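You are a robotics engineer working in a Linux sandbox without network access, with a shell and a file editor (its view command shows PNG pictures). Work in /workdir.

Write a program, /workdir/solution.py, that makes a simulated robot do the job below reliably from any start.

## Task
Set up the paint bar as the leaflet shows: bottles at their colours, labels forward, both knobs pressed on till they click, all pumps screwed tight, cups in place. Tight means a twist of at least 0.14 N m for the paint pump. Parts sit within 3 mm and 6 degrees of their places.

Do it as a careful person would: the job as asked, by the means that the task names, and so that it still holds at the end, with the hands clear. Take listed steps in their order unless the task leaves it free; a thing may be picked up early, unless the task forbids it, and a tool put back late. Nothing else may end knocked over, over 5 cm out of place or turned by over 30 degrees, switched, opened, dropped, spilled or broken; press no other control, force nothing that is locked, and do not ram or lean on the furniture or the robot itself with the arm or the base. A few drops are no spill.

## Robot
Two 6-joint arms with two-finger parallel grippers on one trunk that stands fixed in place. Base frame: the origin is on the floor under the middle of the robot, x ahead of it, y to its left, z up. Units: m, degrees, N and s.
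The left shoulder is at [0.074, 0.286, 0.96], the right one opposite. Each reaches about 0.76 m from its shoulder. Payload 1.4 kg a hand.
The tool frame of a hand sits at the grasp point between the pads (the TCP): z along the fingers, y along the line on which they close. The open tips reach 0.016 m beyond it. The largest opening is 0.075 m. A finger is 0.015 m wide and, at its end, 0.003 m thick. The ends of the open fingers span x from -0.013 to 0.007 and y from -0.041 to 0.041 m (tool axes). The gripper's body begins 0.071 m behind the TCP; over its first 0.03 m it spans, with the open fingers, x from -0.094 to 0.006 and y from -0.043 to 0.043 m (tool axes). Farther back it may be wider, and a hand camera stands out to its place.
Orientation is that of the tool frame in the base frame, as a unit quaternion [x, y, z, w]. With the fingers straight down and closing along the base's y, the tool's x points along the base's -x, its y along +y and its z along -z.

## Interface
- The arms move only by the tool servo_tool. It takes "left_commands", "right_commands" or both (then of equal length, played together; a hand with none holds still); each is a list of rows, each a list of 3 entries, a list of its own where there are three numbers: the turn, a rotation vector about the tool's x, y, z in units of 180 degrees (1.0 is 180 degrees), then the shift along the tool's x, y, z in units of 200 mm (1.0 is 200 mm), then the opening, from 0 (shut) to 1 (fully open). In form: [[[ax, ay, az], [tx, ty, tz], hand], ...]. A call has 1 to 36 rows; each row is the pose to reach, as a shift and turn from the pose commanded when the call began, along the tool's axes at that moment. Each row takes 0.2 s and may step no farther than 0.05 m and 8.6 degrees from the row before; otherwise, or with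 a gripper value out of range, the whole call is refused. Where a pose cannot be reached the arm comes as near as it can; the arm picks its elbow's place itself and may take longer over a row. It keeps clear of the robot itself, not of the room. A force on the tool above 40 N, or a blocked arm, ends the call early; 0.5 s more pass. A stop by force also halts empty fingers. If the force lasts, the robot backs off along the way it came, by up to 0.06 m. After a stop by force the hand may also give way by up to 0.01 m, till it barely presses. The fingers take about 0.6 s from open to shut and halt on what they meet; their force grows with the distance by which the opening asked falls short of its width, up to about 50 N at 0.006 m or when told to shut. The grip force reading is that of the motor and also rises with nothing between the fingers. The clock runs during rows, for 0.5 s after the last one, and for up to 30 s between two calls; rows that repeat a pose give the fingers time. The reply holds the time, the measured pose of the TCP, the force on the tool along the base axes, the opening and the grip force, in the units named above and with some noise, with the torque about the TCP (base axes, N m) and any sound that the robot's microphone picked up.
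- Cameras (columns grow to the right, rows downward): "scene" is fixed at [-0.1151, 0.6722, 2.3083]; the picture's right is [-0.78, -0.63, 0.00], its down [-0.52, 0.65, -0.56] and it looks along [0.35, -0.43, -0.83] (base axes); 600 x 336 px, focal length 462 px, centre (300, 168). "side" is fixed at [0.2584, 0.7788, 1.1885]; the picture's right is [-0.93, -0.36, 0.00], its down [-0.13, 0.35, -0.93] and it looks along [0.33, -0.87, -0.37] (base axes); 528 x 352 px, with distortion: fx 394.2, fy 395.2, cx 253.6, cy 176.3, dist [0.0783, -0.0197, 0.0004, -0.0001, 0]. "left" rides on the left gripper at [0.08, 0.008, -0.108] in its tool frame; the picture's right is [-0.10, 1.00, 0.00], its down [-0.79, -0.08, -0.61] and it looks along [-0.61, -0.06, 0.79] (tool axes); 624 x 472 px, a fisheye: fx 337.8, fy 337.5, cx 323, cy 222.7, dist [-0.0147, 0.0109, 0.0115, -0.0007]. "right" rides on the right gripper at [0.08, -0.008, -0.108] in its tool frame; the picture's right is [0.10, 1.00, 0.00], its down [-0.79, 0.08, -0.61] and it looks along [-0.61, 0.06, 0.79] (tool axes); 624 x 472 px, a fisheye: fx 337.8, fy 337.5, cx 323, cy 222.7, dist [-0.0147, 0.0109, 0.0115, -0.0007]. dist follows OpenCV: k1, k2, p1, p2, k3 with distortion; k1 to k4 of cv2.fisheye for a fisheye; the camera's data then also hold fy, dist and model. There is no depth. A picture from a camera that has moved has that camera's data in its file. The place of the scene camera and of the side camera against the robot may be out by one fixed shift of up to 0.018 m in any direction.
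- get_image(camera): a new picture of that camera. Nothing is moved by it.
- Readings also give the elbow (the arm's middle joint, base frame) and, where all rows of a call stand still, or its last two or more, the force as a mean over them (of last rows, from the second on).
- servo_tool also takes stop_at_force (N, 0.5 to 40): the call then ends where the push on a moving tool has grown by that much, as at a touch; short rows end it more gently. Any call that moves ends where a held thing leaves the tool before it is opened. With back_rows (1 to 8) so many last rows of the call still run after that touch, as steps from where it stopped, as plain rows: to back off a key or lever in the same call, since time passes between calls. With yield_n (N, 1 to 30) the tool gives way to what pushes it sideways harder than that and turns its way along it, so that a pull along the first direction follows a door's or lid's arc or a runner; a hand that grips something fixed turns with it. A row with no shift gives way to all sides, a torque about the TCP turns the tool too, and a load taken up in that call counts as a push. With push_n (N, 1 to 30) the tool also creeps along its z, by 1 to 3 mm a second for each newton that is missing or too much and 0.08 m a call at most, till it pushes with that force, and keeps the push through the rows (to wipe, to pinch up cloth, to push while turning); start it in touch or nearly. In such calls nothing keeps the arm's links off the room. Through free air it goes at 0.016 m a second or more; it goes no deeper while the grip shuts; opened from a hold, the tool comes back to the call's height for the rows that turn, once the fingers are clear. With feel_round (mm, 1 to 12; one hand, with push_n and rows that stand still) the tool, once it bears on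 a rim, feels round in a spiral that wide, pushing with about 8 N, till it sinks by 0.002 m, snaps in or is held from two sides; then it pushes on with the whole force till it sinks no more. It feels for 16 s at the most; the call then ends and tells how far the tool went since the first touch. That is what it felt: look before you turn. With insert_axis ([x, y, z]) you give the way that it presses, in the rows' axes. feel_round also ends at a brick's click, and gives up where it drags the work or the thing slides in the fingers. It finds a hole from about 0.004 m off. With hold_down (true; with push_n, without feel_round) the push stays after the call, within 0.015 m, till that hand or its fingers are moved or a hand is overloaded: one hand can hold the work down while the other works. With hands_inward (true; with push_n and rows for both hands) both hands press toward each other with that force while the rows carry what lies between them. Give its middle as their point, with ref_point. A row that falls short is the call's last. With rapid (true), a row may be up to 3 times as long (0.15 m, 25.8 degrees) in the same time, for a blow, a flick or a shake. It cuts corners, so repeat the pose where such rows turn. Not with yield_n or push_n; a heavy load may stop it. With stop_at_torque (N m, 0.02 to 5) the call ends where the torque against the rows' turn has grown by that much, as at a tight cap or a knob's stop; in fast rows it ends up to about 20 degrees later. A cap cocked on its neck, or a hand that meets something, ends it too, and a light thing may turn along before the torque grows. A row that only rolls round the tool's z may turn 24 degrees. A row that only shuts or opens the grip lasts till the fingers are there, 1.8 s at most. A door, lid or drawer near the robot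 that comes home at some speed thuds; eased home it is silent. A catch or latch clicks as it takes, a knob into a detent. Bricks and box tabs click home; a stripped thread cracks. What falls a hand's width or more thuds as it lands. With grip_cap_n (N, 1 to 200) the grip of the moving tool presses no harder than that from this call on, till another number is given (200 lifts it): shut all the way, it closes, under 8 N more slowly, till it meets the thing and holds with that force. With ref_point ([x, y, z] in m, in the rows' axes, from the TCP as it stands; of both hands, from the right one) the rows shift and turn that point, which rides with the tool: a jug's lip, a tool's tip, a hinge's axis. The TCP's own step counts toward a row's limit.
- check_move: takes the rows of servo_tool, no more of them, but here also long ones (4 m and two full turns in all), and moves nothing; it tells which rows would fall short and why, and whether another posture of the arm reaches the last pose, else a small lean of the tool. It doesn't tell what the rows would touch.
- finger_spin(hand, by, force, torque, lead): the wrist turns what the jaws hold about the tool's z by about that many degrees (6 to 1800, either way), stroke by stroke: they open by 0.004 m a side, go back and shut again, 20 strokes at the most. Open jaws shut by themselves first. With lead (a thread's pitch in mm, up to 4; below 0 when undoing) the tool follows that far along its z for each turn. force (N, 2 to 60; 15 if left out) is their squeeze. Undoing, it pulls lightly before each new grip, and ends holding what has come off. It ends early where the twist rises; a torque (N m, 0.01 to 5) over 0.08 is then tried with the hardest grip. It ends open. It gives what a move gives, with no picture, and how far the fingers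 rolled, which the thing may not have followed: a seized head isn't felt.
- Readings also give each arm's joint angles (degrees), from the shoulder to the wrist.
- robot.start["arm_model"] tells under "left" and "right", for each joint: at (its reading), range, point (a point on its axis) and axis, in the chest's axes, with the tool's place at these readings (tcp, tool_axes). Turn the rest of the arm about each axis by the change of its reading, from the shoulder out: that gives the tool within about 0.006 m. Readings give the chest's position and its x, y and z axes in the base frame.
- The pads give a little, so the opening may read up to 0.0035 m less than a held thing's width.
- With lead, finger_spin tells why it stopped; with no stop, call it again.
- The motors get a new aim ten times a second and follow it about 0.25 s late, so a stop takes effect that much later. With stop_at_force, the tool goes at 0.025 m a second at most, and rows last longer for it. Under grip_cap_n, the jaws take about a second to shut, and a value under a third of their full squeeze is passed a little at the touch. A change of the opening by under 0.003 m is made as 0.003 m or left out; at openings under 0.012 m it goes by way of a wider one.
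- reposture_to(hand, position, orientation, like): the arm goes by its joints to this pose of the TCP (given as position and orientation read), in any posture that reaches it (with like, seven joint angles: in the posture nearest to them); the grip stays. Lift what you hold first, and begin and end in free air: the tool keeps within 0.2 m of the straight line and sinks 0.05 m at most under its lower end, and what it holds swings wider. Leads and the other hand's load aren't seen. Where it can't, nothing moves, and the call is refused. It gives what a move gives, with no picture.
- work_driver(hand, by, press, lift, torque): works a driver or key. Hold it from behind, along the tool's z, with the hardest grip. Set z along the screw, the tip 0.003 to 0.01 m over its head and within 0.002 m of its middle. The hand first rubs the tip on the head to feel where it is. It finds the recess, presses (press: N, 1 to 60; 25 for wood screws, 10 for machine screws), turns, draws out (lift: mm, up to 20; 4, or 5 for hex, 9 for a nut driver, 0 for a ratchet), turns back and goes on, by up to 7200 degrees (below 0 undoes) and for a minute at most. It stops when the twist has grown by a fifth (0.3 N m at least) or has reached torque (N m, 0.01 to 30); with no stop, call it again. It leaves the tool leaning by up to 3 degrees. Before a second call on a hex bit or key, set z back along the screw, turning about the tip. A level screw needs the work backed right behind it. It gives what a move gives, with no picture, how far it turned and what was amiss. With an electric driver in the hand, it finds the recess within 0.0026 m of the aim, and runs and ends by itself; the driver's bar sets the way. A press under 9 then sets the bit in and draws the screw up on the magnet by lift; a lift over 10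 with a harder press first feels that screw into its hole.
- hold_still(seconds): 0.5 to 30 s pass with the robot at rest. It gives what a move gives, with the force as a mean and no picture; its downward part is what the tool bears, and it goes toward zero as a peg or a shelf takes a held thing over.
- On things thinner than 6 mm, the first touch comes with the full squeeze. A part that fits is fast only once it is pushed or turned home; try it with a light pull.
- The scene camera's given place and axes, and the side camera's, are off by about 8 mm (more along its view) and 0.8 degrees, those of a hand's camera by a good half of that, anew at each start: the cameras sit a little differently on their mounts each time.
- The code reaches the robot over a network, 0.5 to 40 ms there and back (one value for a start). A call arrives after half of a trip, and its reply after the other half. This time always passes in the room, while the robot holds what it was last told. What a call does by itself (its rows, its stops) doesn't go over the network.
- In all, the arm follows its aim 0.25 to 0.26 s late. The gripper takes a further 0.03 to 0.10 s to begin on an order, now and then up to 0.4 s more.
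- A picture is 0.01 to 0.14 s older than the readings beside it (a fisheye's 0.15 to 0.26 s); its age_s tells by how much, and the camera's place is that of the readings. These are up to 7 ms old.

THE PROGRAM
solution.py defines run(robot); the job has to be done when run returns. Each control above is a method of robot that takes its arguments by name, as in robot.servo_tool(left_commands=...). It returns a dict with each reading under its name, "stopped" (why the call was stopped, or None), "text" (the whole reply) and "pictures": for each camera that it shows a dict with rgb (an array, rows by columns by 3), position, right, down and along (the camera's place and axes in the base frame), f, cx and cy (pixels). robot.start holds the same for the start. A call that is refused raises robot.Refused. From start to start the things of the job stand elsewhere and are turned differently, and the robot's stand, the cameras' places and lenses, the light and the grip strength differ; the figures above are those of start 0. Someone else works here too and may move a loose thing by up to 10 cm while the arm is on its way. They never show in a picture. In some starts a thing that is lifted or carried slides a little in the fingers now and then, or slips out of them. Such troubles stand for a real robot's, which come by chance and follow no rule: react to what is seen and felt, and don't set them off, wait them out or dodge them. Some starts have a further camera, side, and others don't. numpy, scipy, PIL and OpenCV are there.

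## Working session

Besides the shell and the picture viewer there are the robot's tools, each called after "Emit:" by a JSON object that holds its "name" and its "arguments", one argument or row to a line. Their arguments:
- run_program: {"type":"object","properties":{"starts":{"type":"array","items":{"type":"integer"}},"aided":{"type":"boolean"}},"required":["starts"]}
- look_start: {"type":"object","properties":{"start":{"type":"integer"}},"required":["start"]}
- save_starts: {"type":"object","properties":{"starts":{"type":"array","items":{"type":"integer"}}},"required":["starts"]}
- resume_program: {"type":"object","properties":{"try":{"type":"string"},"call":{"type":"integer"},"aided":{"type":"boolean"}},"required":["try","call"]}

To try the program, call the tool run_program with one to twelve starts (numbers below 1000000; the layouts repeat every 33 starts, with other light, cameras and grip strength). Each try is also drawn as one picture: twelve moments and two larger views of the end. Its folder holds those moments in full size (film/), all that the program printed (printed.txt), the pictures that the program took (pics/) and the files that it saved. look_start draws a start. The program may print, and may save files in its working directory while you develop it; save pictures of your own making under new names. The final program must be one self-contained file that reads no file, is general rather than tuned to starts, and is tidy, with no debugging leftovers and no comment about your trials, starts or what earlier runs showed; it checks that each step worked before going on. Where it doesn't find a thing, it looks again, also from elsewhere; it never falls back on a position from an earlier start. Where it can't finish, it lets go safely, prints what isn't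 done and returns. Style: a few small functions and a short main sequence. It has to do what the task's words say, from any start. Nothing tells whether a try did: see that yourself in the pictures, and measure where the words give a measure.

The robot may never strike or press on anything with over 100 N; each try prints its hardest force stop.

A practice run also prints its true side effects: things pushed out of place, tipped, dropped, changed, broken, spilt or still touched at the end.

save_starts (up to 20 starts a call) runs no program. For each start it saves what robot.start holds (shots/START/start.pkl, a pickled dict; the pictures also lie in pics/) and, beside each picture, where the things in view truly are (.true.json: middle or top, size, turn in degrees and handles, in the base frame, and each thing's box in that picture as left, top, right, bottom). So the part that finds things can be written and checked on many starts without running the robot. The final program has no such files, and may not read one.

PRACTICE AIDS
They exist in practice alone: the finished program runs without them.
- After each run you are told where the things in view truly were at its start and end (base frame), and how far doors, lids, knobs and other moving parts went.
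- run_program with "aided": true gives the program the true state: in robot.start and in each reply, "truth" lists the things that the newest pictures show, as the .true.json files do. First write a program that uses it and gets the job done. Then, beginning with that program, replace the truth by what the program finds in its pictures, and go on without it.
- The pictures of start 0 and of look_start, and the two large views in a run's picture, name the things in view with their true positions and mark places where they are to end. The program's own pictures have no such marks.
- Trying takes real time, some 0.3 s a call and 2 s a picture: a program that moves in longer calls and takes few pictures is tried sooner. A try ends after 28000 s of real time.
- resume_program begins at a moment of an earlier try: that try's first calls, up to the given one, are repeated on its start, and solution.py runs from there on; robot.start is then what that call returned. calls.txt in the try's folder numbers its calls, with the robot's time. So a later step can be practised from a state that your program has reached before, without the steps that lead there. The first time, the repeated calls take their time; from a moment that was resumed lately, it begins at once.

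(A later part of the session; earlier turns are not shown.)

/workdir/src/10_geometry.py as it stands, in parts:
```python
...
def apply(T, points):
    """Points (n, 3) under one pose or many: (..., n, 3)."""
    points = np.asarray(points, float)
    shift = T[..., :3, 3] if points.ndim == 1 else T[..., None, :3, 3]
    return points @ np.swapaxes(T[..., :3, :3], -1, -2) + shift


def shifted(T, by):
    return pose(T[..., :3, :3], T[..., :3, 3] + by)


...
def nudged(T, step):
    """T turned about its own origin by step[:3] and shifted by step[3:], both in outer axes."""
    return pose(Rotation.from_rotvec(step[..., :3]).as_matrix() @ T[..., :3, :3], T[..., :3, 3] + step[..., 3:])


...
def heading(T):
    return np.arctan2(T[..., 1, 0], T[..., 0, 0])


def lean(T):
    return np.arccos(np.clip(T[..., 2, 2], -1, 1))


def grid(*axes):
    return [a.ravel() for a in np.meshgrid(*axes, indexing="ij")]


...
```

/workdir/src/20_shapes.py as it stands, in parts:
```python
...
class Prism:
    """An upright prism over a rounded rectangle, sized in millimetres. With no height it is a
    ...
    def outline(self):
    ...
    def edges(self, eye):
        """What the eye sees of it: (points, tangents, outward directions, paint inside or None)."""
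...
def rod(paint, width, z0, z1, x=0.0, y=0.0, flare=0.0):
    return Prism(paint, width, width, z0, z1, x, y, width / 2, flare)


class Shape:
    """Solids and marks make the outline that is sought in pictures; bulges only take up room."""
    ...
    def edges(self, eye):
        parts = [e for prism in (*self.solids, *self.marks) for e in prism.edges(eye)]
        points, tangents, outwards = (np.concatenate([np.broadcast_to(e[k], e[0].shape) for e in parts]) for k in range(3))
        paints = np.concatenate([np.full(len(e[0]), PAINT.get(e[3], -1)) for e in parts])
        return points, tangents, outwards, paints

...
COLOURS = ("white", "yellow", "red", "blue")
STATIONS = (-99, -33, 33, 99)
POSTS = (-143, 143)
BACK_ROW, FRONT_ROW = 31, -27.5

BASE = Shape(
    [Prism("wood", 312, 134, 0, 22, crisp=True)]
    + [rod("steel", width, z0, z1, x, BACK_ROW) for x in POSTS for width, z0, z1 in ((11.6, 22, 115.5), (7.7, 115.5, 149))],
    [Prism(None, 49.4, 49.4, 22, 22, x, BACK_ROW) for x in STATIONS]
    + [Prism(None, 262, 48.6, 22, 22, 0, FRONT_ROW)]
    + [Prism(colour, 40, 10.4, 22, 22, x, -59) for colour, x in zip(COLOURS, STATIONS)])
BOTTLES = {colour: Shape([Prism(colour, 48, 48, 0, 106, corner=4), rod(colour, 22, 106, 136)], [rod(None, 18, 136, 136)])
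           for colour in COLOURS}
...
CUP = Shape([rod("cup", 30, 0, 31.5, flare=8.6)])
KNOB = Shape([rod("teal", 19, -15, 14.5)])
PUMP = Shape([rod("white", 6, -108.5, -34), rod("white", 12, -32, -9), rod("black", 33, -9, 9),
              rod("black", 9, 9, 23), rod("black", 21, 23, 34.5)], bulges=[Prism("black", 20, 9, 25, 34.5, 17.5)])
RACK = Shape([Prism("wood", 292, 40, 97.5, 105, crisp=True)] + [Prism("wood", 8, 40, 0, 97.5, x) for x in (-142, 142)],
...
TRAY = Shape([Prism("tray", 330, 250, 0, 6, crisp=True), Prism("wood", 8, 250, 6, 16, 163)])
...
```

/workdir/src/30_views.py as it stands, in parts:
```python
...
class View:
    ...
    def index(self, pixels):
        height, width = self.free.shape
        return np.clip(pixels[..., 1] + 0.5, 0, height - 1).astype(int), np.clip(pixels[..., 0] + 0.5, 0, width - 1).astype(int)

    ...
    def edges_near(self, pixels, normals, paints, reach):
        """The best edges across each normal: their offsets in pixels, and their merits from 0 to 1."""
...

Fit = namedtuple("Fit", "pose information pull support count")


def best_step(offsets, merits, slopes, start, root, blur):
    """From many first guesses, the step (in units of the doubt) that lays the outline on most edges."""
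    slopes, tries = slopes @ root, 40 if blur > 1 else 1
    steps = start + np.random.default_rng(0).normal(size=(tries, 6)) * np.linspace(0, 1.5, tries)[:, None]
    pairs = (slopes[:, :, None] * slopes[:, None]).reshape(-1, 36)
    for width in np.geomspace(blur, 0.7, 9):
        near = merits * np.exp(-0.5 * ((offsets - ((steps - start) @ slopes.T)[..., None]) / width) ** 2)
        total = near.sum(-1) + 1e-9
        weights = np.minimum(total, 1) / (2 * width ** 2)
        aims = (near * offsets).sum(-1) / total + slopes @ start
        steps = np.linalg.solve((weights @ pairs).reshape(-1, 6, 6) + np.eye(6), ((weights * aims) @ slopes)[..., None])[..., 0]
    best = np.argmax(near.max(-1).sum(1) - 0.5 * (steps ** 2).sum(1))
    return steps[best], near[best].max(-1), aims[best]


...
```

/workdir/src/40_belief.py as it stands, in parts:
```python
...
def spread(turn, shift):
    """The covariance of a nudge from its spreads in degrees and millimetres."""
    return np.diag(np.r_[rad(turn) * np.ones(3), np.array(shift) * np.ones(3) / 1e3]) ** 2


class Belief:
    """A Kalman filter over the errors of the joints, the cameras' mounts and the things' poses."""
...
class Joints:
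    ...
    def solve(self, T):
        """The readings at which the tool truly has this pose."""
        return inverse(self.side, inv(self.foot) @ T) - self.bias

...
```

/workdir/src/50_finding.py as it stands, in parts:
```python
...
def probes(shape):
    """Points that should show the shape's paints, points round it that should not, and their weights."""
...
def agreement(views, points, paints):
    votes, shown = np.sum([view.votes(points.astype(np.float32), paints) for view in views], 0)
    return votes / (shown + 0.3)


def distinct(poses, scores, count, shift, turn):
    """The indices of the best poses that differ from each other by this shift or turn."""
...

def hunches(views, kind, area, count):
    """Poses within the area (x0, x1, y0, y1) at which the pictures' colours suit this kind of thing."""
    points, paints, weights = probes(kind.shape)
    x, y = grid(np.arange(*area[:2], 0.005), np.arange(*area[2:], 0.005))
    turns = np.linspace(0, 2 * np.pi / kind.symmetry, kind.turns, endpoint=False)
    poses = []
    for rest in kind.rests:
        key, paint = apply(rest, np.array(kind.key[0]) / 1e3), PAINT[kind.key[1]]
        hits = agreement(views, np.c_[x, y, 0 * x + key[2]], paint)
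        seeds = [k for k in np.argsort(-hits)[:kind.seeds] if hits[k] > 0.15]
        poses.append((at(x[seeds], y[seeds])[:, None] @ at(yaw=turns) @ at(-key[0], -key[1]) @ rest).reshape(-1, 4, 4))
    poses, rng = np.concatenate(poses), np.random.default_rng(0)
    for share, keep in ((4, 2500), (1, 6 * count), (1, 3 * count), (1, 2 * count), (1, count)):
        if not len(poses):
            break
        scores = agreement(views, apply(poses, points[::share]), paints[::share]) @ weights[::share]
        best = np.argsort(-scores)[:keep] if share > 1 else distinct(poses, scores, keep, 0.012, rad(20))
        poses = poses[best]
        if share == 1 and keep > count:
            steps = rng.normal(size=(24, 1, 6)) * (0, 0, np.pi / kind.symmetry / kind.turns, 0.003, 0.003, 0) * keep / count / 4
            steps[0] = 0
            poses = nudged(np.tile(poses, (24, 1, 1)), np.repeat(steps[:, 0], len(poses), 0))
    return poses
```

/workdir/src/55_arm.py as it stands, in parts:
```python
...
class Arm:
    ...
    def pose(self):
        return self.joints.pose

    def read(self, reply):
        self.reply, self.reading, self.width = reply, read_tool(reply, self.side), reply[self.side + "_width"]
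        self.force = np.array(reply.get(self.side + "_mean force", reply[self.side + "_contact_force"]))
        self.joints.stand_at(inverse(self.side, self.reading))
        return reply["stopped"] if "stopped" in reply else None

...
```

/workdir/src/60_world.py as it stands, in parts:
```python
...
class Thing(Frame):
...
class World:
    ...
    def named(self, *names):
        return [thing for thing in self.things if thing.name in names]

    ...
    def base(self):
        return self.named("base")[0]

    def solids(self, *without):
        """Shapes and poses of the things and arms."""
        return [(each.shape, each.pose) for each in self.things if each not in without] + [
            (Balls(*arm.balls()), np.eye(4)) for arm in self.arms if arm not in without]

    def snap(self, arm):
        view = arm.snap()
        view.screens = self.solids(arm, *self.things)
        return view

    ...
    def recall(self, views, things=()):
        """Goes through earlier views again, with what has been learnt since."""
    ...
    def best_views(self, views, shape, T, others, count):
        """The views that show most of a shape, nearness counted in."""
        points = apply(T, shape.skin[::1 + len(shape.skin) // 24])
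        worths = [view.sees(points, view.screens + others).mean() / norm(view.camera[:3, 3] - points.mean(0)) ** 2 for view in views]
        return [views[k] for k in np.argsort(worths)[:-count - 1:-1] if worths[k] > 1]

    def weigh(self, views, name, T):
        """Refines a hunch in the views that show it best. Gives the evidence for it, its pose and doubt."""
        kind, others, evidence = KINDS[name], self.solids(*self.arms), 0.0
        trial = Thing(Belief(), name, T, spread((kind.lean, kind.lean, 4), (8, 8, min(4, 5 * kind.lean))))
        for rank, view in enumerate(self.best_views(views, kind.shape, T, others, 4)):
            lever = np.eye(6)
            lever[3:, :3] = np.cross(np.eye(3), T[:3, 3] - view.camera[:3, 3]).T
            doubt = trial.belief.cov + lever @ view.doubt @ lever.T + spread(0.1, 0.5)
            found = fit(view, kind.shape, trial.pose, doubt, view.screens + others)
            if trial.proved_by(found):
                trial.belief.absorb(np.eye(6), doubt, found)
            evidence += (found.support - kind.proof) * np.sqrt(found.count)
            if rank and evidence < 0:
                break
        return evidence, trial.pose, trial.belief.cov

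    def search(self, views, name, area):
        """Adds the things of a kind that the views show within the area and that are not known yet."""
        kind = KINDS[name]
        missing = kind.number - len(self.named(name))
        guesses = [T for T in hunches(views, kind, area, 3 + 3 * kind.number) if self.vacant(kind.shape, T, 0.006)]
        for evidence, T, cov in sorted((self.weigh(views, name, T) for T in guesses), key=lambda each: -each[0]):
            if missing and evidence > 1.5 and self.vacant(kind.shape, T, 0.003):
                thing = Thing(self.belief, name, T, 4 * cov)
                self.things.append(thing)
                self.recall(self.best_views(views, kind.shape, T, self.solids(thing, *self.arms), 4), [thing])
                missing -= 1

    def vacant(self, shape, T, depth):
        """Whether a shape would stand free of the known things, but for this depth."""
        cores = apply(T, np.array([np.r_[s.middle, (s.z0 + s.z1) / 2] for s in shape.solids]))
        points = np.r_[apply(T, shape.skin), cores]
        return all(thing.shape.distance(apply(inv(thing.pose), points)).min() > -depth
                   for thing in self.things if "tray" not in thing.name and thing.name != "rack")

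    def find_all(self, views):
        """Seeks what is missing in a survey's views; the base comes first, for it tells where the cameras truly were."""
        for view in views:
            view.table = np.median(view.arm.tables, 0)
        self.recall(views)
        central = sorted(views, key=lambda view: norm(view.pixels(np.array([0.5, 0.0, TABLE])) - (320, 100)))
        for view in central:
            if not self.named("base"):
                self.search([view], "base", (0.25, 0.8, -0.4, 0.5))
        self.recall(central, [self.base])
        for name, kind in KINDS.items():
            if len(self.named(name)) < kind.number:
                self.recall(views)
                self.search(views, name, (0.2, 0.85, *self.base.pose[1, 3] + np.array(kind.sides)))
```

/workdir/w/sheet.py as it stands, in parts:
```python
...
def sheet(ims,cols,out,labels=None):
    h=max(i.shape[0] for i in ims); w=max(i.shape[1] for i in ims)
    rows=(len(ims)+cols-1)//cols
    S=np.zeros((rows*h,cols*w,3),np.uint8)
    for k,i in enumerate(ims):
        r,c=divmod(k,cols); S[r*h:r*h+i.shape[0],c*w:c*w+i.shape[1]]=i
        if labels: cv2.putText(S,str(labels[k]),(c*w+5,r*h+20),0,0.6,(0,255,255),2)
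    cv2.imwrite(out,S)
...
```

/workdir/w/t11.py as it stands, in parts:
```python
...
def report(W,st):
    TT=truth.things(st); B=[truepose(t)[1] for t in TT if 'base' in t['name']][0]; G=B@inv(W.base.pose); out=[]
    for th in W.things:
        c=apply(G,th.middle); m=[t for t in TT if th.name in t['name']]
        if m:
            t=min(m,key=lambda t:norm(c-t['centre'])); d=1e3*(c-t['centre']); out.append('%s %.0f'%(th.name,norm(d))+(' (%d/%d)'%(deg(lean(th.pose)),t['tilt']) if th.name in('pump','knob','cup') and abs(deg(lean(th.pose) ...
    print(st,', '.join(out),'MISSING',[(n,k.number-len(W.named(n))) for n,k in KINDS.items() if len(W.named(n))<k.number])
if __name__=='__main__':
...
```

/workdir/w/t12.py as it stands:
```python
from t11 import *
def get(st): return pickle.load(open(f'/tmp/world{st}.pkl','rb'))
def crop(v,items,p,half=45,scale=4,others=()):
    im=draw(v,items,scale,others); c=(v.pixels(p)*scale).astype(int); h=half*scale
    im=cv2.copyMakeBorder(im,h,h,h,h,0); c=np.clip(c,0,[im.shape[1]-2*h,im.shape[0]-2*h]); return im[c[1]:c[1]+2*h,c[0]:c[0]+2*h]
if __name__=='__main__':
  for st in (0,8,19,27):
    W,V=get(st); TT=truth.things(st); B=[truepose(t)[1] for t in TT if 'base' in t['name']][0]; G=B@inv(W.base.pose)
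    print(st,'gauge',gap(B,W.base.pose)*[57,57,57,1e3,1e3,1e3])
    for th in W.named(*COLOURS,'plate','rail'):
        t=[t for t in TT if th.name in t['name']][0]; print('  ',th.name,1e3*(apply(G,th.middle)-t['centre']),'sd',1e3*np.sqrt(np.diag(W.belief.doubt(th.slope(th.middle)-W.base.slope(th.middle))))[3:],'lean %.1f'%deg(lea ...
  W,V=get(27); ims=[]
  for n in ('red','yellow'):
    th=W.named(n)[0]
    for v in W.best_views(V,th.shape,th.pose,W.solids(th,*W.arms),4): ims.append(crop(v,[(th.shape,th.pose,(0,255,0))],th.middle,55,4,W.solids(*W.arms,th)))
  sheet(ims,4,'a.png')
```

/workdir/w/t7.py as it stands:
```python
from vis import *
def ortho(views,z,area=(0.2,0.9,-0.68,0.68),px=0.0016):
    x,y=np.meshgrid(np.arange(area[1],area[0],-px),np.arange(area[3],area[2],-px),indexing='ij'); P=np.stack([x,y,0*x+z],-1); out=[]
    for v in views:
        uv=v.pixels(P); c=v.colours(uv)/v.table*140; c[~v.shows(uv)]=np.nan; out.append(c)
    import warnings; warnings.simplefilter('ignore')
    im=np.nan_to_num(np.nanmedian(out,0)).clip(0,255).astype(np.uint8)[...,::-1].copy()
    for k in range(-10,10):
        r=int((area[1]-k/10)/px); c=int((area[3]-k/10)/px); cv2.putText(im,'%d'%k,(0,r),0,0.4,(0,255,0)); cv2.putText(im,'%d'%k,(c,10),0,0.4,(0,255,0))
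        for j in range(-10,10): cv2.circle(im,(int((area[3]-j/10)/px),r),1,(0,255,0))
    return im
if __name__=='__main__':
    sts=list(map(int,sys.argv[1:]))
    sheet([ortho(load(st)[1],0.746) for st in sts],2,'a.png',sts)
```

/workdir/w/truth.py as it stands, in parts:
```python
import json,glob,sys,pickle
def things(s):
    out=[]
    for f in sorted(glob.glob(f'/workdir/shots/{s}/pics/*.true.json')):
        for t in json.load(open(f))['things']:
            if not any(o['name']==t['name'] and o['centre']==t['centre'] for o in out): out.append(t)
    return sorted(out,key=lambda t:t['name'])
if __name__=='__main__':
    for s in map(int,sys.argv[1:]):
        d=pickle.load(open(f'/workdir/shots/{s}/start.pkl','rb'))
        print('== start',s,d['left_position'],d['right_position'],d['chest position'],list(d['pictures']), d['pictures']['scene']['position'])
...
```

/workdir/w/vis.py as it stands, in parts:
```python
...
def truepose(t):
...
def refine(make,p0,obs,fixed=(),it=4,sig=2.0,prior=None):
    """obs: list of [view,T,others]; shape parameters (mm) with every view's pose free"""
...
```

```bash
cd /workdir; python - <<'E'
p='src/30_views.py'; s=open(p).read()
a=s.index('def best_step')
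s=s[:a]+'''def best_step(offsets, merits, slopes, start, blur):
    """From many first guesses, the step that lays the outline on most edges."""
    tries, size = 40 if blur > 1 else 1, len(start)
    steps = start + np.random.default_rng(0).normal(size=(tries, size)) * np.linspace(0, 1.5, tries)[:, None]
    pairs = (slopes[:, :, None] * slopes[:, None]).reshape(len(slopes), -1)
    for width in np.geomspace(blur, 0.7, 9):
        near = merits * np.exp(-0.5 * ((offsets - ((steps - start) @ slopes.T)[..., None]) / width) ** 2)
        total = near.sum(-1) + 1e-9
        weights = np.minimum(total, 1) / (2 * width ** 2)
        aims = (near * offsets).sum(-1) / total + slopes @ start
        steps = np.linalg.solve((weights @ pairs).reshape(-1, size, size) + np.eye(size), ((weights * aims) @ slopes)[..., None])[..., 0]
    best = np.argmax(near.max(-1).sum(1) - 0.5 * (steps ** 2).sum(1))
    return steps[best], near[best].max(-1), aims[best]


def fit(view, shape, guess, doubt, others=()):
    """Lays the shape's outline on the picture's edges, near a guess of the given covariance.
    The step is in units of that doubt; its last entry lets blur swell or shrink the outline."""
    values, vectors = np.linalg.eigh(doubt)
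    root, step, reach = vectors * np.sqrt(np.maximum(values, 0)), np.zeros(7), 60
    while True:
        pixels, normals, paints, slopes = view.outline(shape, nudged(guess, root @ step[:6]), others)
        if len(pixels) < 8:
            return Fit(guess, np.zeros((6, 6)), np.zeros(6), 0.0, 0)
        reach = int(np.clip(3 * np.percentile(norm(slopes @ root, axis=1), 80), 3, max(reach // 2, 3)))
        offsets, merits = view.edges_near(pixels, normals, paints, reach)
        swell = np.full(len(pixels), BLUR)
        step, hits, aims = best_step(offsets - BLUR * step[6], merits, np.c_[slopes @ root, swell], step, max(reach / 4, 1))
        if reach == 3:
            weights = hits / (0.15 + 0.012 * len(hits))
            weighted = slopes.T * weights - np.outer(slopes.T @ weights, weights) / (weights.sum() + BLUR ** -2)
            return Fit(nudged(guess, root @ step[:6]), weighted @ slopes, weighted @ aims, hits.mean(), len(hits))


'''
s=s.replace('''Fit = namedtuple("Fit", "pose information pull support count")
''','''Fit = namedtuple("Fit", "pose information pull support count")
BLUR = 0.3
''')
open(p,'w').write(s)
p='src/20_shapes.py'; s=open(p).read()
s=s.replace("Prism(colour, 48, 48, 0, 106, corner=4)","Prism(colour, 47.2, 47.2, 0, 106, corner=3)")
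open(p,'w').write(s)
E
cd w; cat > t14.py <<'E'
from t12 import *
# why are things missed
ims=[]
for st,name in ((0,'cup'),(3,'cup'),(1,'knob'),(22,'knob'),(8,'pump'),(19,'pump')):
    W,V=get(st); TT=[t for t in truth.things(st) if name in t['name']]; B=[truepose(t)[1] for t in truth.things(st) if 'base' in t['name']][0]; G=W.base.pose@inv(B)
    t=max(TT,key=lambda t:min([norm(apply(G,np.array(t['centre']))-x.middle) for x in W.named(name)]+[1])); c=apply(G,np.array(t['centre'])); k=KINDS[name]
    H=hunches(V,k,(0.2,0.85,*W.base.pose[1,3]+np.array(k.sides)),3+3*k.number); d=norm(apply(H,k.shape.centre)-c,axis=1); j=d.argmin(); e,T,_=W.weigh(V,name,H[j])
    print(st,name,t['centre'],t['tilt'],'rank',j,'d %.0f'%(1e3*d[j]),'lean %.0f'%deg(lean(H[j])),'ev %.1f'%e,'vacant',W.vacant(k.shape,H[j],.006),W.vacant(k.shape,T,.003))
    for v in W.best_views(V,KNOB,at(*c),W.solids(*W.arms),3): ims.append(crop(v,[(k.shape,T,(0,255,0))],c,40,4))
sheet(ims,6,'a.png')
E
python t14.py
```

```text
0 cup [0.51, 0.137, 0.754] 0 rank 8 d 85 lean 0 ev 11.6 vacant False False
3 cup [0.512, 0.068, 0.752] 4 rank 10 d 164 lean 0 ev 11.6 vacant False False
1 knob [0.305, -0.317, 0.761] 0 rank 2 d 4 lean 0 ev 7.3 vacant False False
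22 knob [0.414, -0.377, 0.761] 0 rank 8 d 9 lean 90 ev 0.7 vacant True True
8 pump [0.678, -0.413, 0.757] 90 rank 0 d 3 lean 90 ev 1.9 vacant True True
19 pump [0.653, -0.445, 0.77] 103 rank 4 d 18 lean 90 ev -1.0 vacant True True
```

View /workdir/w/a.png

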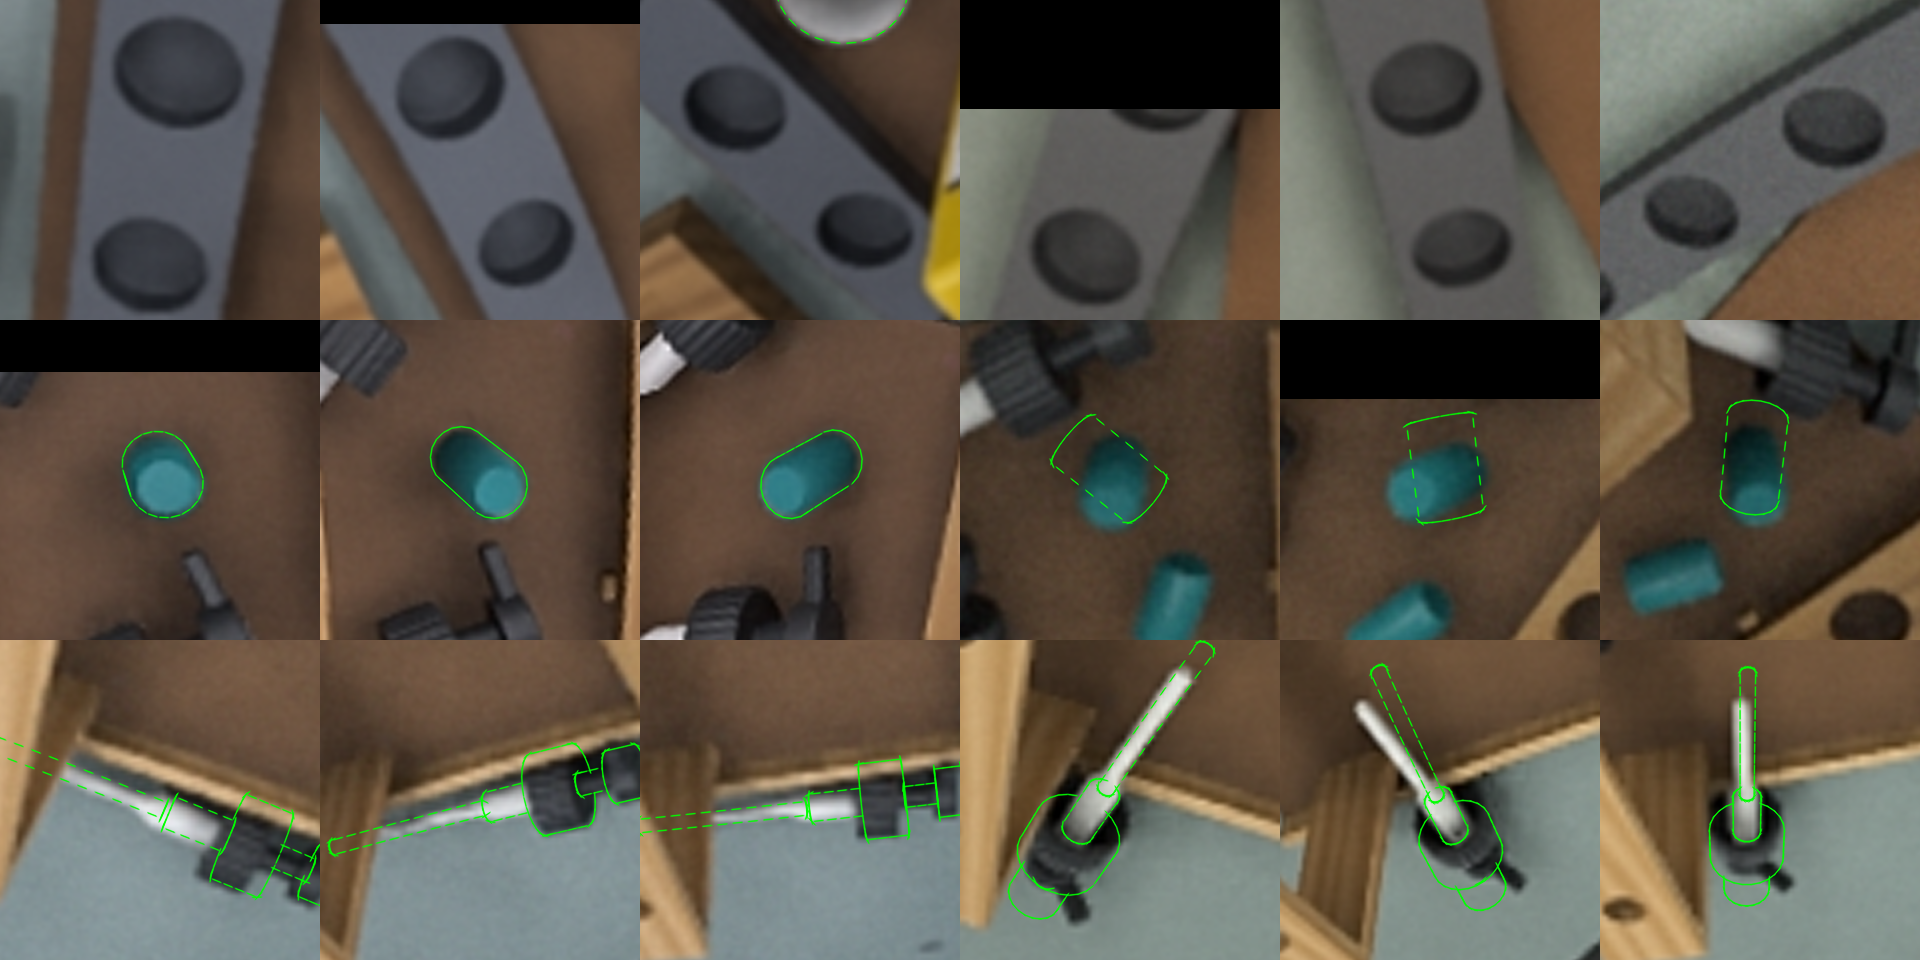

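```bash
cd /workdir; cat > src/25_kinds.py <<'E'
def turns(count, span=360):
    return at(yaw=rad(span) * np.arange(count) / count)


def lying(z, lean=90):
    return pose(rot(1, rad(lean)), (0, 0, z))


# A kind of thing: how many there are, groups of poses in which it may rest (but for x and y), a point that
# shows a telling paint, how many places to try, the edge support that proves it, how far it may lean
# (degrees), and how far to the left of the base it is laid out.
Kind = namedtuple("Kind", "shape number rests key seeds proof lean sides")
TABLE, TRAY_TOP = 0.74, 0.746
STANDING = at(z=0.743)
LEFT, RIGHT, MIDDLE = (0.0, 0.62), (-0.62, -0.08), (-0.25, 0.25)
KINDS = {
    "base": Kind(BASE, 1, [turns(72) @ at(z=TABLE)], ((33, -59, 22), "red"), 250, 0.4, 0.05, MIDDLE),
    "rack": Kind(RACK, 1, [turns(36, 180) @ at(z=TRAY_TOP)], ((0, 0, 105), "wood"), 1200, 0.33, 0.2, RIGHT),
    **{colour: Kind(BOTTLES[colour], 1, [turns(6, 90) @ STANDING], ((0, 0, 80), colour), 1500 if colour == "white" else 200, 0.3, 0.5, LEFT)
       for colour in COLOURS[::-1]},
    "plate": Kind(PLATE, 1, [turns(36, 180) @ at(z=0.753)], ((0, 0, 8), "wood"), 1500, 0.35, 1, RIGHT),
    "rail": Kind(RAIL, 1, [turns(36, 180) @ STANDING], ((0, 0, 16), "slate"), 900, 0.35, 1.5, (-0.15, 0.6)),
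    "left tray": Kind(TRAY, 1, [turns(1) @ at(z=TABLE)], ((0, 0, 6), "tray"), 2000, 0.2, 0.05, LEFT),
    "right tray": Kind(TRAY, 1, [turns(1) @ at(z=TABLE)], ((0, 0, 6), "tray"), 2000, 0.2, 0.05, RIGHT),
    "leaflet": Kind(LEAFLET, 1, [turns(1) @ lying(TABLE, -65)], ((10, 0, 0), "white"), 2000, 0.2, 4, MIDDLE),
    "cup": Kind(CUP, 4, [turns(1) @ STANDING], ((0, 0, 20), "cup"), 3000, 0.35, 3, LEFT),
    "knob": Kind(KNOB, 2, [turns(9, 180) @ lying(0.754), turns(1) @ at(z=0.76)], ((0, 0, 0), "teal"), 150, 0.35, 2, RIGHT),
    "pump": Kind(PUMP, 4, [turns(36) @ lying(0.76), turns(1) @ at(z=0.86), turns(6) @ lying(0.856, 15)], ((0, 0, 0), "black"), 500, 0.33, 5, RIGHT),
}


E
python - <<'E'
p='src/50_finding.py'; s=open(p).read()
a=s.index('def hunches')
s=s[:a]+'''def hunches(views, kind, rests, spots, count):
    """Poses near the spots (x, y) at which the pictures' colours suit this kind of thing."""
    points, paints, weights = probes(kind.shape)
    keys, rng = apply(rests, np.array(kind.key[0]) / 1e3), np.random.default_rng(0)
    hits = agreement(views, np.c_[spots, np.full(len(spots), keys[0, 2])], PAINT[kind.key[1]])
    seeds = spots[[k for k in np.argsort(-hits)[:kind.seeds] if hits[k] > 0.15]]
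    poses = (at(*seeds.T)[:, None] @ shifted(rests, keys * (-1, -1, 0))).reshape(-1, 4, 4)
    jitter = np.r_[rad([kind.lean, kind.lean, 3 + kind.lean]), 0.003, 0.003, min(kind.lean, 3) / 2e3]
    for share, keep in ((4, 2500), (1, 6 * count), (1, 4 * count), (1, 3 * count), (1, 2 * count), (1, count)):
        if not len(poses):
            break
        scores = agreement(views, apply(poses, points[::share]), paints[::share]) @ weights[::share]
        poses = poses[np.argsort(-scores)[:keep] if share > 1 else distinct(poses, scores, keep, 0.014, rad(40))]
        if share == 1 and keep > count:
            steps = rng.normal(size=(24, 6)) * jitter * keep / count / 4 * (np.arange(24) > 0)[:, None]
            poses = nudged(np.tile(poses, (24, 1, 1)), np.repeat(steps, len(poses), 0))
    return poses


'''
open(p,'w').write(s)
p='src/60_world.py'; s=open(p).read()
a=s.index('    def search('); b=s.index('    def vacant')
s=s[:a]+'''    def search(self, views, name, area):
        """Adds the things of a kind that the views show within the area (x0, x1, y0, y1) and that are not known yet."""
        kind, known = KINDS[name], -1
        while known < (known := len(self.named(name))) < kind.number:
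            spots = np.stack(grid(np.arange(*area[:2], 0.005), np.arange(*area[2:], 0.005)), 1)
            for twin in self.named(name):
                spots = spots[norm(spots - twin.pose[:2, 3], axis=1) > 0.022]
            guesses = [T for rests in kind.rests for T in hunches(views, kind, rests, spots, 3 + 2 * (kind.number - known))]
            verdicts = [self.weigh(views, name, T) for T in guesses if self.vacant(kind.shape, T, 0.008)]
            for evidence, T, cov in sorted(verdicts, key=lambda verdict: -verdict[0]):
                if len(self.named(name)) < kind.number and evidence > 1.5 and self.vacant(kind.shape, T, 0.004):
                    thing = Thing(self.belief, name, T, 4 * cov)
                    self.things.append(thing)
                    self.recall(self.best_views(views, kind.shape, T, self.solids(thing, *self.arms), 4), [thing])

'''+s[b:]
open(p,'w').write(s)
E
cd w; sed -i "s/m=\[t for t in TT if th.name in t\['name'\]\]/m=[t for t in TT if th.name in t['name'] and (th.name!='cup' or 'rail' not in t['name'])]/" t11.py
cat > all11.sh <<'E'
(python t11.py 0 1 3 8 > /tmp/o1 2>&1 &  python t11.py 13 19 22 27 > /tmp/o2 2>&1; wait); cat /tmp/o1 /tmp/o2
E
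sh all11.sh; python t12.py | head -14
```

```text
0 base 1, blue 3, red 2, yellow 3, white 1, plate 2, rail 2, cup 1, cup 2, cup 2, cup 3 (7/0), knob 62 (93/90), knob 12 (4/90), pump 8, pump 9, pump 8, pump 7 MISSING []
   16s
1 base 2, blue 3, red 3, yellow 3, white 3, plate 2, rail 2, cup 3, cup 2, cup 3, cup 3, knob 124 (97/0), knob 5, pump 6, pump 7, pump 9, pump 7 MISSING []
   15s
3 base 2, blue 3, red 6, yellow 4, white 7, plate 2, rail 3, cup 3, cup 4, cup 3, cup 3, knob 17 (9/90), knob 6, pump 5, pump 8, pump 10, pump 5 MISSING [('left tray', 1)]
   15s
8 base 2, blue 4, red 7, yellow 5, white 4, plate 3, rail 3, cup 2, cup 4, cup 3, cup 3, knob 3 (98/90), knob 92 (7/90), pump 5, pump 6, pump 7, pump 6 MISSING []
   16s
13 base 1, blue 5, red 6, yellow 4, white 5, plate 2, rail 4, cup 2, cup 2, cup 2, cup 3, knob 76 (85/90), knob 12 (7/90), pump 10, pump 9, pump 9, pump 6 MISSING [('left tray', 1)]
   15s
19 base 1, blue 6, red 8, yellow 6, white 6, plate 2, rail 3, cup 6, cup 5, cup 5, cup 4, knob 5, knob 108, pump 16, pump 9, pump 16, pump 9 MISSING []
   15s
22 base 2, blue 2, red 3, yellow 2, white 2, plate 2, rail 3, cup 3, cup 3, cup 3, cup 3, knob 6, knob 54 (84/0), pump 10, pump 11, pump 11, pump 8 MISSING []
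   15s
27 base 1, blue 7, red 10, yellow 3, white 5, plate 2, rail 3, cup 2, cup 3, cup 3, cup 2, knob 41, knob 5, pump 9, pump 7, pump 6, pump 13 MISSING []
   15s
0 gauge [-0.07  0.16 -0.08 -6.15 -0.65  0.4 ]
   blue [ 1.89  1.31 -1.74] sd [1.41 0.93 1.31] lean 0.3
   red [ 1.3   1.32 -1.27] sd [1.86 1.27 1.5 ] lean 0.5
   yellow [ 2.35  0.94 -2.21] sd [1.26 0.97 1.19] lean 0.4
   white [-0.14  0.61  0.46] sd [1.98 1.28 1.5 ] lean 0.1
   plate [ 1.01 -1.15 -1.8 ] sd [1.24 0.9  1.29] lean 0.2
   rail [-0.02  0.56 -2.15] sd [1.14 0.95 1.3 ] lean 0.0
8 gauge [ 0.15  0.16  0.04 -7.52  1.07  0.27]
   blue [ 3.62 -0.08 -1.35] sd [1.38 0.99 1.27] lean 0.5
   red [ 6.    1.14 -3.37] sd [1.94 1.28 1.52] lean 0.4
   yellow [ 4.46  0.71 -2.04] sd [1.27 0.98 1.19] lean 0.4
   white [ 3.79  1.22 -1.74] sd [1.5  1.11 1.36] lean 0.4
   plate [ 0.31 -2.54 -1.41] sd [1.18 0.9  1.3 ] lean 0.1
   rail [ 1.76  1.25 -2.44] sd [1.06 1.01 1.18] lean 0.3
```

```bash
cd /workdir; python - <<'E'
p='src/20_shapes.py'; s=open(p).read()
a=s.index('BASE = Shape('); b=s.index('BOTTLES =')
s=s[:a]+'''BASE = Shape(
    [Prism("wood", 312, 134, 2, 24, crisp=True)]
    + [rod("steel", width, z0, z1, x, BACK_ROW) for x in POSTS for width, z0, z1 in ((11.6, 24, 117.5), (7.7, 117.5, 151))],
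    [Prism(None, 49.4, 49.4, 24, 24, x, BACK_ROW) for x in STATIONS]
    + [Prism(None, 262, 48.6, 24, 24, 0, FRONT_ROW)]
    + [Prism(colour, 40, 10.4, 24, 24, x, -59) for colour, x in zip(COLOURS, STATIONS)])
'''+s[b:]
open(p,'w').write(s)
p='src/25_kinds.py'; s=open(p).read().replace("(33, -59, 22)","(33, -59, 24)"); open(p,'w').write(s)
E
cd w; sh all11.sh; cat > t15.py <<'E'
from t12 import *
ok,op=[],[]; ims=[]
for st in (0,1,3,8,13,19,22,27):
    W,V=get(st)
    for th in W.named('knob','pump'):
        oth=W.solids(th,*W.arms)
        for k,v in enumerate(W.best_views(V,th.shape,th.pose,oth,4)):
            f=fit(v,th.shape,th.pose,spread(1,1),oth)
            if f.support>0.5: (ok if th.name=='knob' else op).append([v,f.pose,oth])
            if th.name=='knob' and st in(0,3,8): ims.append(crop(v,[(th.shape,th.pose,(0,255,0))],th.middle,30,4))
print(len(ok),len(op))
refine(lambda d,l:Shape([rod('teal',d,-l,l)]),dict(d=19.1,l=14.7),ok,prior=[0.01]*3+[0.001]*3)
refine(lambda a,b,c,d,e,f,g,h,i,j,k:Shape([rod("white",a,b,c),rod("white",d,e,-f),rod("black",g,-f,f),rod("black",h,f,i),rod("black",j,i,k)]),dict(a=6.1,b=-108.5,c=-34,d=12.1,e=-32,f=9,g=33.1,h=9.1,i=23,j=21.1,k=34.5),op[:60],prior=[0.01]*3+[0.001]*3)
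sheet(ims,8,'a.png')
E
python t15.py
```

```text
0 base 0, blue 2, red 4, yellow 3, white 2, plate 2, rail 1, cup 2, cup 1, cup 2, cup 1, knob 62 (94/90), knob 12 (3/90), pump 6, pump 8, pump 5, pump 6 MISSING []
   16s
1 base 1, blue 3, red 4, yellow 3, white 3, plate 1, rail 2, cup 4, cup 3, cup 4, cup 3, knob 124 (97/0), knob 4, pump 5, pump 6, pump 7, pump 8 (85/82) MISSING []
   15s
3 base 1, blue 2, red 5, yellow 3, white 7, plate 2, rail 1, cup 2, cup 3, cup 2, cup 3, knob 16 (10/90), knob 84 (3/90), pump 5, pump 9, pump 3, pump 7 (104/93) MISSING [('left tray', 1)]
   14s
8 base 1, blue 4, red 7, yellow 5, white 4, plate 2, rail 2, cup 3, cup 2, cup 3, cup 3, knob 3, knob 87 (85/90), pump 7, pump 6, pump 7, pump 6 MISSING []
   14s
13 base 0, blue 4, red 6, yellow 5, white 5, plate 2, rail 2, cup 2, cup 2, cup 3, cup 3, knob 82 (4/90), knob 76 (86/90), pump 11, pump 9, pump 8, pump 9 MISSING [('left tray', 1)]
   15s
19 base 1, blue 6, red 6, yellow 6, white 5, plate 2, rail 3, cup 6, cup 5, cup 5, cup 5, knob 116 (90/0), knob 4, pump 9, pump 16, pump 9, pump 19 (94/90) MISSING []
   15s
22 base 1, blue 3, red 3, yellow 1, white 3, plate 2, rail 2, cup 4, cup 2, cup 3, cup 3, knob 54 (87/0), knob 5, pump 8, pump 10, pump 11, pump 7 MISSING []
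   14s
27 base 1, blue 6, red 10, yellow 3, white 6, plate 1, rail 2, cup 3, cup 3, cup 3, cup 3, knob 41 (94/90), knob 42 (7/90), pump 8, pump 6, pump 5, pump 11 MISSING []
   14s
64 99
rms 0.34 support 0.88 d=17.94(0.12) l=14.16(0.09)
rms 0.39 support 0.65 a=5.79(0.10) b=-107.25(0.19) c=-34.09(0.45) d=11.77(0.14) e=-33.21(0.18) f=8.72(0.07) g=32.65(0.11) h=8.71(0.19) i=24.92(0.13) j=20.90(0.14) k=35.31(0.12)
```

View /workdir/w/a.png

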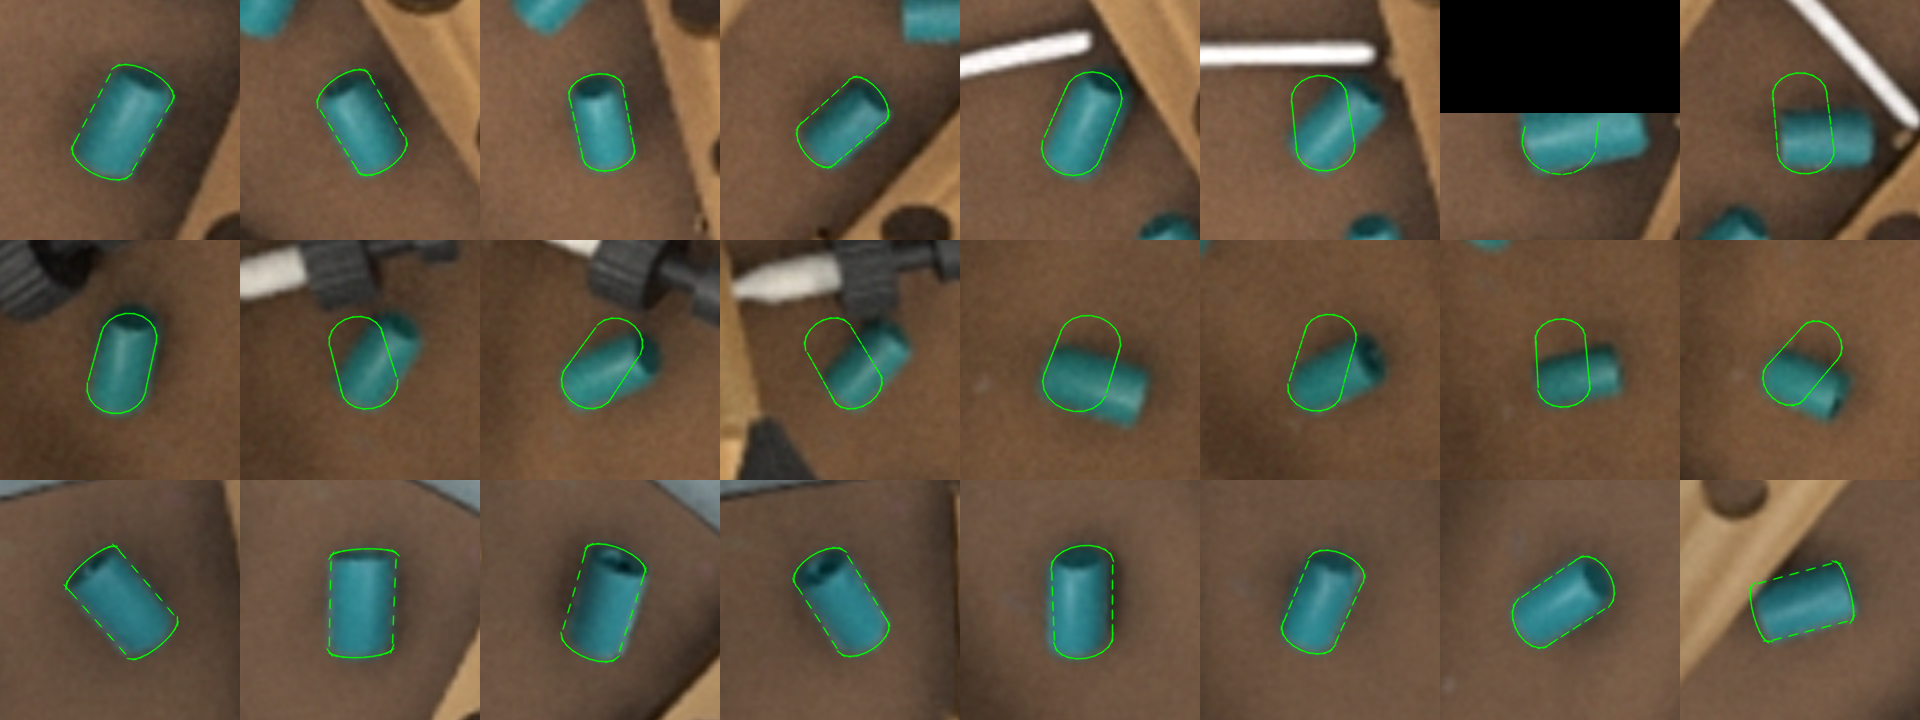

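```bash
cd /workdir; python - <<'E'
p='src/20_shapes.py'; s=open(p).read()
s=s.replace('rod("teal", 19, -15, 14.5)','rod("teal", 18.4, -14.5, 14.5)').replace('rod("white", 6, -108.5, -34), rod("white", 12, -32, -9)','rod("white", 6, -107.5, -40), rod("white", 12, -33, -9)').replace('rod("black", 9, 9, 23), rod("black", 21, 23, 34.5)','rod("black", 9, 9, 24.5), rod("black", 21, 24.5, 35.3)').replace('20, 9, 25, 34.5, 17.5','20, 9, 26, 35, 17.5')
open(p,'w').write(s)
p='src/25_kinds.py'; s=open(p).read().replace('"teal"), 150, 0.35','"teal"), 150, 0.5').replace('3000, 0.35, 3','3000, 0.4, 3'); open(p,'w').write(s)
E
cd w; cat > t16.py <<'E'
from t12 import *
from t7 import ortho
ims=[]
for st in (3,13,27):
    W,V=get(st); k=KINDS['left tray']; area=(0.2,0.85,*W.base.pose[1,3]+np.array(k.sides)); spots=np.stack(grid(np.arange(*area[:2],0.005),np.arange(*area[2:],0.005)),1)
    H=hunches(V,k,k.rests[0],spots,5)
    for T in H: e,T2,_=W.weigh(V,'left tray',T); print(st,T[:2,3],int(deg(heading(T))),'%.1f'%e,T2[:2,3],W.vacant(TRAY,T,0.008))
    ims.append(ortho(V,0.746,(0.25,0.85,-0.1,0.7)))
sheet(ims,3,'a.png')
E
python t16.py
```

```text
3 [ 0.4  -0.11] -3 -2.6 [ 0.4  -0.11] False
3 [ 0.33 -0.12] 1 -2.7 [ 0.33 -0.12] False
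3 [0.56 0.2 ] -4 -0.2 [0.56 0.2 ] True
3 [ 0.41 -0.09] -7 -2.7 [ 0.41 -0.09] False
3 [ 0.34 -0.11] -4 -2.6 [ 0.34 -0.11] False
13 [0.35 0.22] -8 -2.5 [0.35 0.22] False
13 [0.51 0.47] -7 12.0 [0.51 0.48] True
13 [0.31 0.2 ] 5 -1.9 [0.31 0.2 ] False
13 [0.33 0.19] 3 -2.5 [0.33 0.19] False
13 [0.37 0.2 ] 1 -2.3 [0.37 0.2 ] False
27 [0.49 0.35] -4 -0.2 [0.49 0.35] True
27 [0.48 0.38] 1 9.0 [0.49 0.37] True
27 [0.37 0.39] 6 0.3 [0.37 0.39] False
27 [0.4 0.4] -2 -1.8 [0.4 0.4] True
27 [0.38 0.41] 0 -1.1 [0.38 0.41] True
```

```bash
cd /workdir; python - <<'E'
p='src/25_kinds.py'; s=open(p).read()
lines=s.split('\n'); tr=[l for l in lines if ' tray":' in l]
lines=[l for l in lines if l not in tr]; k=[i for i,l in enumerate(lines) if l.startswith('    "rack"')][0]
tr=[tr[0].replace('LEFT','(0.15, 0.5)'),tr[1].replace('RIGHT','(-0.5, -0.15)')]
lines[k:k]=tr; open(p,'w').write('\n'.join(lines))
p='src/60_world.py'; s=open(p).read()
s=s.replace("spread((kind.lean, kind.lean, 4), (8, 8, min(4, 5 * kind.lean))))","spread((kind.lean, kind.lean, 4), (shift, shift, min(4, 2 * kind.lean + 0.2))))")
s=s.replace('''        trial = Thing(Belief()''','''        shift = 6 + 60 * norm(kind.shape.half)
        if name in COLOURS:
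            T = shifted(T, UP * (self.floor(T[:3, 3]) - T[2, 3]))
        trial = Thing(Belief()''')
s=s.replace('''            for evidence, T, cov in sorted(verdicts, key=lambda verdict: -verdict[0]):
                if len(self.named(name)) < kind.number and evidence > 1.5 and''','''            verdicts.sort(key=lambda verdict: -verdict[0])
            for evidence, T, cov in verdicts:
                if len(self.named(name)) < kind.number and evidence > max(1.5, 0.7 * verdicts[0][0]) and''')
s=s.replace('''    def snap(self''','''    def floor(self, points):
        """The height of the tray or table under the points."""
        trays = [(abs(apply(inv(tray.pose), points)[..., :2]) < TRAY.half[:2]).all(-1) for tray in self.named("left tray", "right tray")]
        return np.where(np.any(trays, 0), TRAY_TOP, TABLE)

    def snap(self''')
s=s.replace('''        self.recall(central, [self.base])
''','''        self.recall(central, [self.base])
        self.recall(views)
        xs = np.arange(0.1, 0.5, 0.004)
        across = np.stack(grid(xs, np.linspace(-0.5, 0.5, 60), [TABLE]), 1)
        shares = agreement(views, across, PAINT["table"]).reshape(len(xs), -1).mean(1)
        self.edge = xs[np.argmax(shares > shares.max() / 2)]
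''').replace("(0.2, 0.85, *self.base","(self.edge, 0.85, *self.base")
open(p,'w').write(s)
E
cd w; sed -i "s/'MISSING'/'edge %.3f'%W.edge,[round(t.pose[0,3]-0.165,3) for t in W.named('left tray','right tray')],'MISSING'/" t11.py; sh all11.sh | sed 's/np.float64//g'
```

```text
0 base 0, blue 2, red 4, yellow 2, white 2, plate 2, rail 1, cup 2, cup 1, cup 1, cup 2, knob 61 (85/90), pump 7, pump 7, pump 5 edge 0.308 [(0.339), (0.339)] MISSING [('knob', 1), ('pump', 1)]
   17s
1 base 1, blue 3, red 3, yellow 3, white 3, plate 1, rail 2, cup 4, cup 3, cup 4, cup 3, knob 123 (98/0), knob 3, pump 6, pump 4, pump 9, pump 7 edge 0.208 [(0.239), (0.241)] MISSING []
   17s
3 base 0, blue 2, red 6, yellow 2, white 3, plate 1, rail 1, cup 1, cup 2, cup 2, knob 16 (9/90), pump 7, pump 10, pump 6, pump 5 edge 0.368 [(0.394), (0.4)] MISSING [('cup', 1), ('knob', 1)]
   17s
8 base 0, blue 3, red 6, yellow 4, white 4, plate 2, rail 2, cup 3, cup 2, cup 3, cup 3, knob 86 (84/90), knob 2, pump 7, pump 6, pump 7 edge 0.308 [(0.331), (0.329)] MISSING [('pump', 1)]
   18s
13 base 0, blue 3, red 5, yellow 3, white 3, plate 1, rail 2, cup 3, cup 2, cup 3, knob 76, pump 10, pump 9, pump 9, pump 9 edge 0.312 [(0.343), (0.343)] MISSING [('cup', 1), ('knob', 1)]
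   16s
19 base 1, blue 6, red 7, yellow 5, white 5, plate 1, rail 3, cup 6, cup 5, cup 5, knob 116 (92/0), knob 4, pump 11, pump 14, pump 8 edge 0.316 [(0.348), (0.338)] MISSING [('cup', 1), ('pump', 1)]
   18s
22 base 0, blue 3, red 2, yellow 1, white 3, plate 2, rail 2, cup 4, cup 2, cup 4, cup 4, knob 53 (86/0), knob 4, pump 9, pump 10, pump 11, pump 6 edge 0.316 [(0.348), (0.352)] MISSING []
   16s
27 base 1, blue 4, red 8, yellow 3, white 3, plate 1, rail 2, cup 3, cup 3, cup 3, cup 2, knob 40 (94/90), knob 3, pump 8, pump 8, pump 5, pump 10 edge 0.312 [(0.323), (0.339)] MISSING []
   18s
```

```bash
cd /workdir/w; cat > t14.py <<'E'
from t12 import *
ims=[]
for a in sys.argv[1:]:
    st,name=a.split(':'); st=int(st)
    W,V=get(st); TT=[t for t in truth.things(st) if name in t['name'] and 'rail' not in t['name']]; B=[truepose(t)[1] for t in truth.things(st) if 'base' in t['name']][0]; G=W.base.pose@inv(B)
    t=max(TT,key=lambda t:min([norm(apply(G,np.array(t['centre']))-x.middle) for x in W.named(name)]+[1])); c=apply(G,np.array(t['centre'])); k=KINDS[name]
    area=(W.edge,0.85,*W.base.pose[1,3]+np.array(k.sides)); spots=np.stack(grid(np.arange(*area[:2],0.005),np.arange(*area[2:],0.005)),1)
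    for tw in W.named(name): spots=spots[norm(spots-tw.pose[:2,3],axis=1)>0.022]
    H=np.concatenate([hunches(V,k,r,spots,5) for r in k.rests]); d=norm(apply(H,k.shape.centre)-c,axis=1); print(st,name,t['centre'],t['tilt'],t['yaw']); best=None
    for j in np.argsort(d)[:3]:
        e,T,_=W.weigh(V,name,H[j]); print('   rank',j,'d %.0f'%(1e3*d[j]),'lean %.0f'%deg(lean(H[j])),'ev %.1f'%e,'vacant',W.vacant(k.shape,H[j],.008),W.vacant(k.shape,T,.004)); best=T if best is None else best
    for v in W.best_views(V,KNOB,at(*c),W.solids(*W.arms),4): ims.append(crop(v,[(k.shape,best,(0,255,0))],c,40,3))
sheet(ims,8,'a.png')
E
python t14.py 0:knob 13:knob 3:cup 19:cup 0:pump 19:pump
```

```text
0 knob [0.463, -0.357, 0.755] 90 37.0
   rank 5 d 2 lean 4 ev 1.4 vacant True True
   rank 1 d 7 lean 87 ev -1.1 vacant True True
   rank 0 d 10 lean 91 ev -1.3 vacant True True
13 knob [0.397, -0.147, 0.755] 90 -88.0
   rank 6 d 2 lean 11 ev 1.9 vacant True True
   rank 3 d 3 lean 85 ev -0.7 vacant True True
   rank 2 d 9 lean 91 ev -2.2 vacant True True
3 cup [0.42, 0.338, 0.762] 0 63.0
   rank 2 d 8 lean 13 ev 3.5 vacant True True
   rank 3 d 12 lean 12 ev 4.4 vacant True True
   rank 4 d 114 lean 12 ev -2.6 vacant True False
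19 cup [0.367, 0.228, 0.762] 0 -169.0
   rank 1 d 7 lean 7 ev 10.3 vacant True True
   rank 4 d 85 lean 16 ev 3.4 vacant True False
   rank 0 d 91 lean 1 ev 11.0 vacant False False
0 pump [0.727, -0.374, 0.755] 90 -25.0
   rank 0 d 10 lean 88 ev 4.5 vacant True True
   rank 4 d 13 lean 87 ev 2.5 vacant True True
   rank 1 d 103 lean 92 ev -1.0 vacant True True
19 pump [0.354, -0.551, 0.755] 90 -104.0
   rank 1 d 7 lean 90 ev 6.4 vacant True True
   rank 2 d 17 lean 79 ev -4.0 vacant True True
   rank 0 d 168 lean 100 ev 2.1 vacant True False
```

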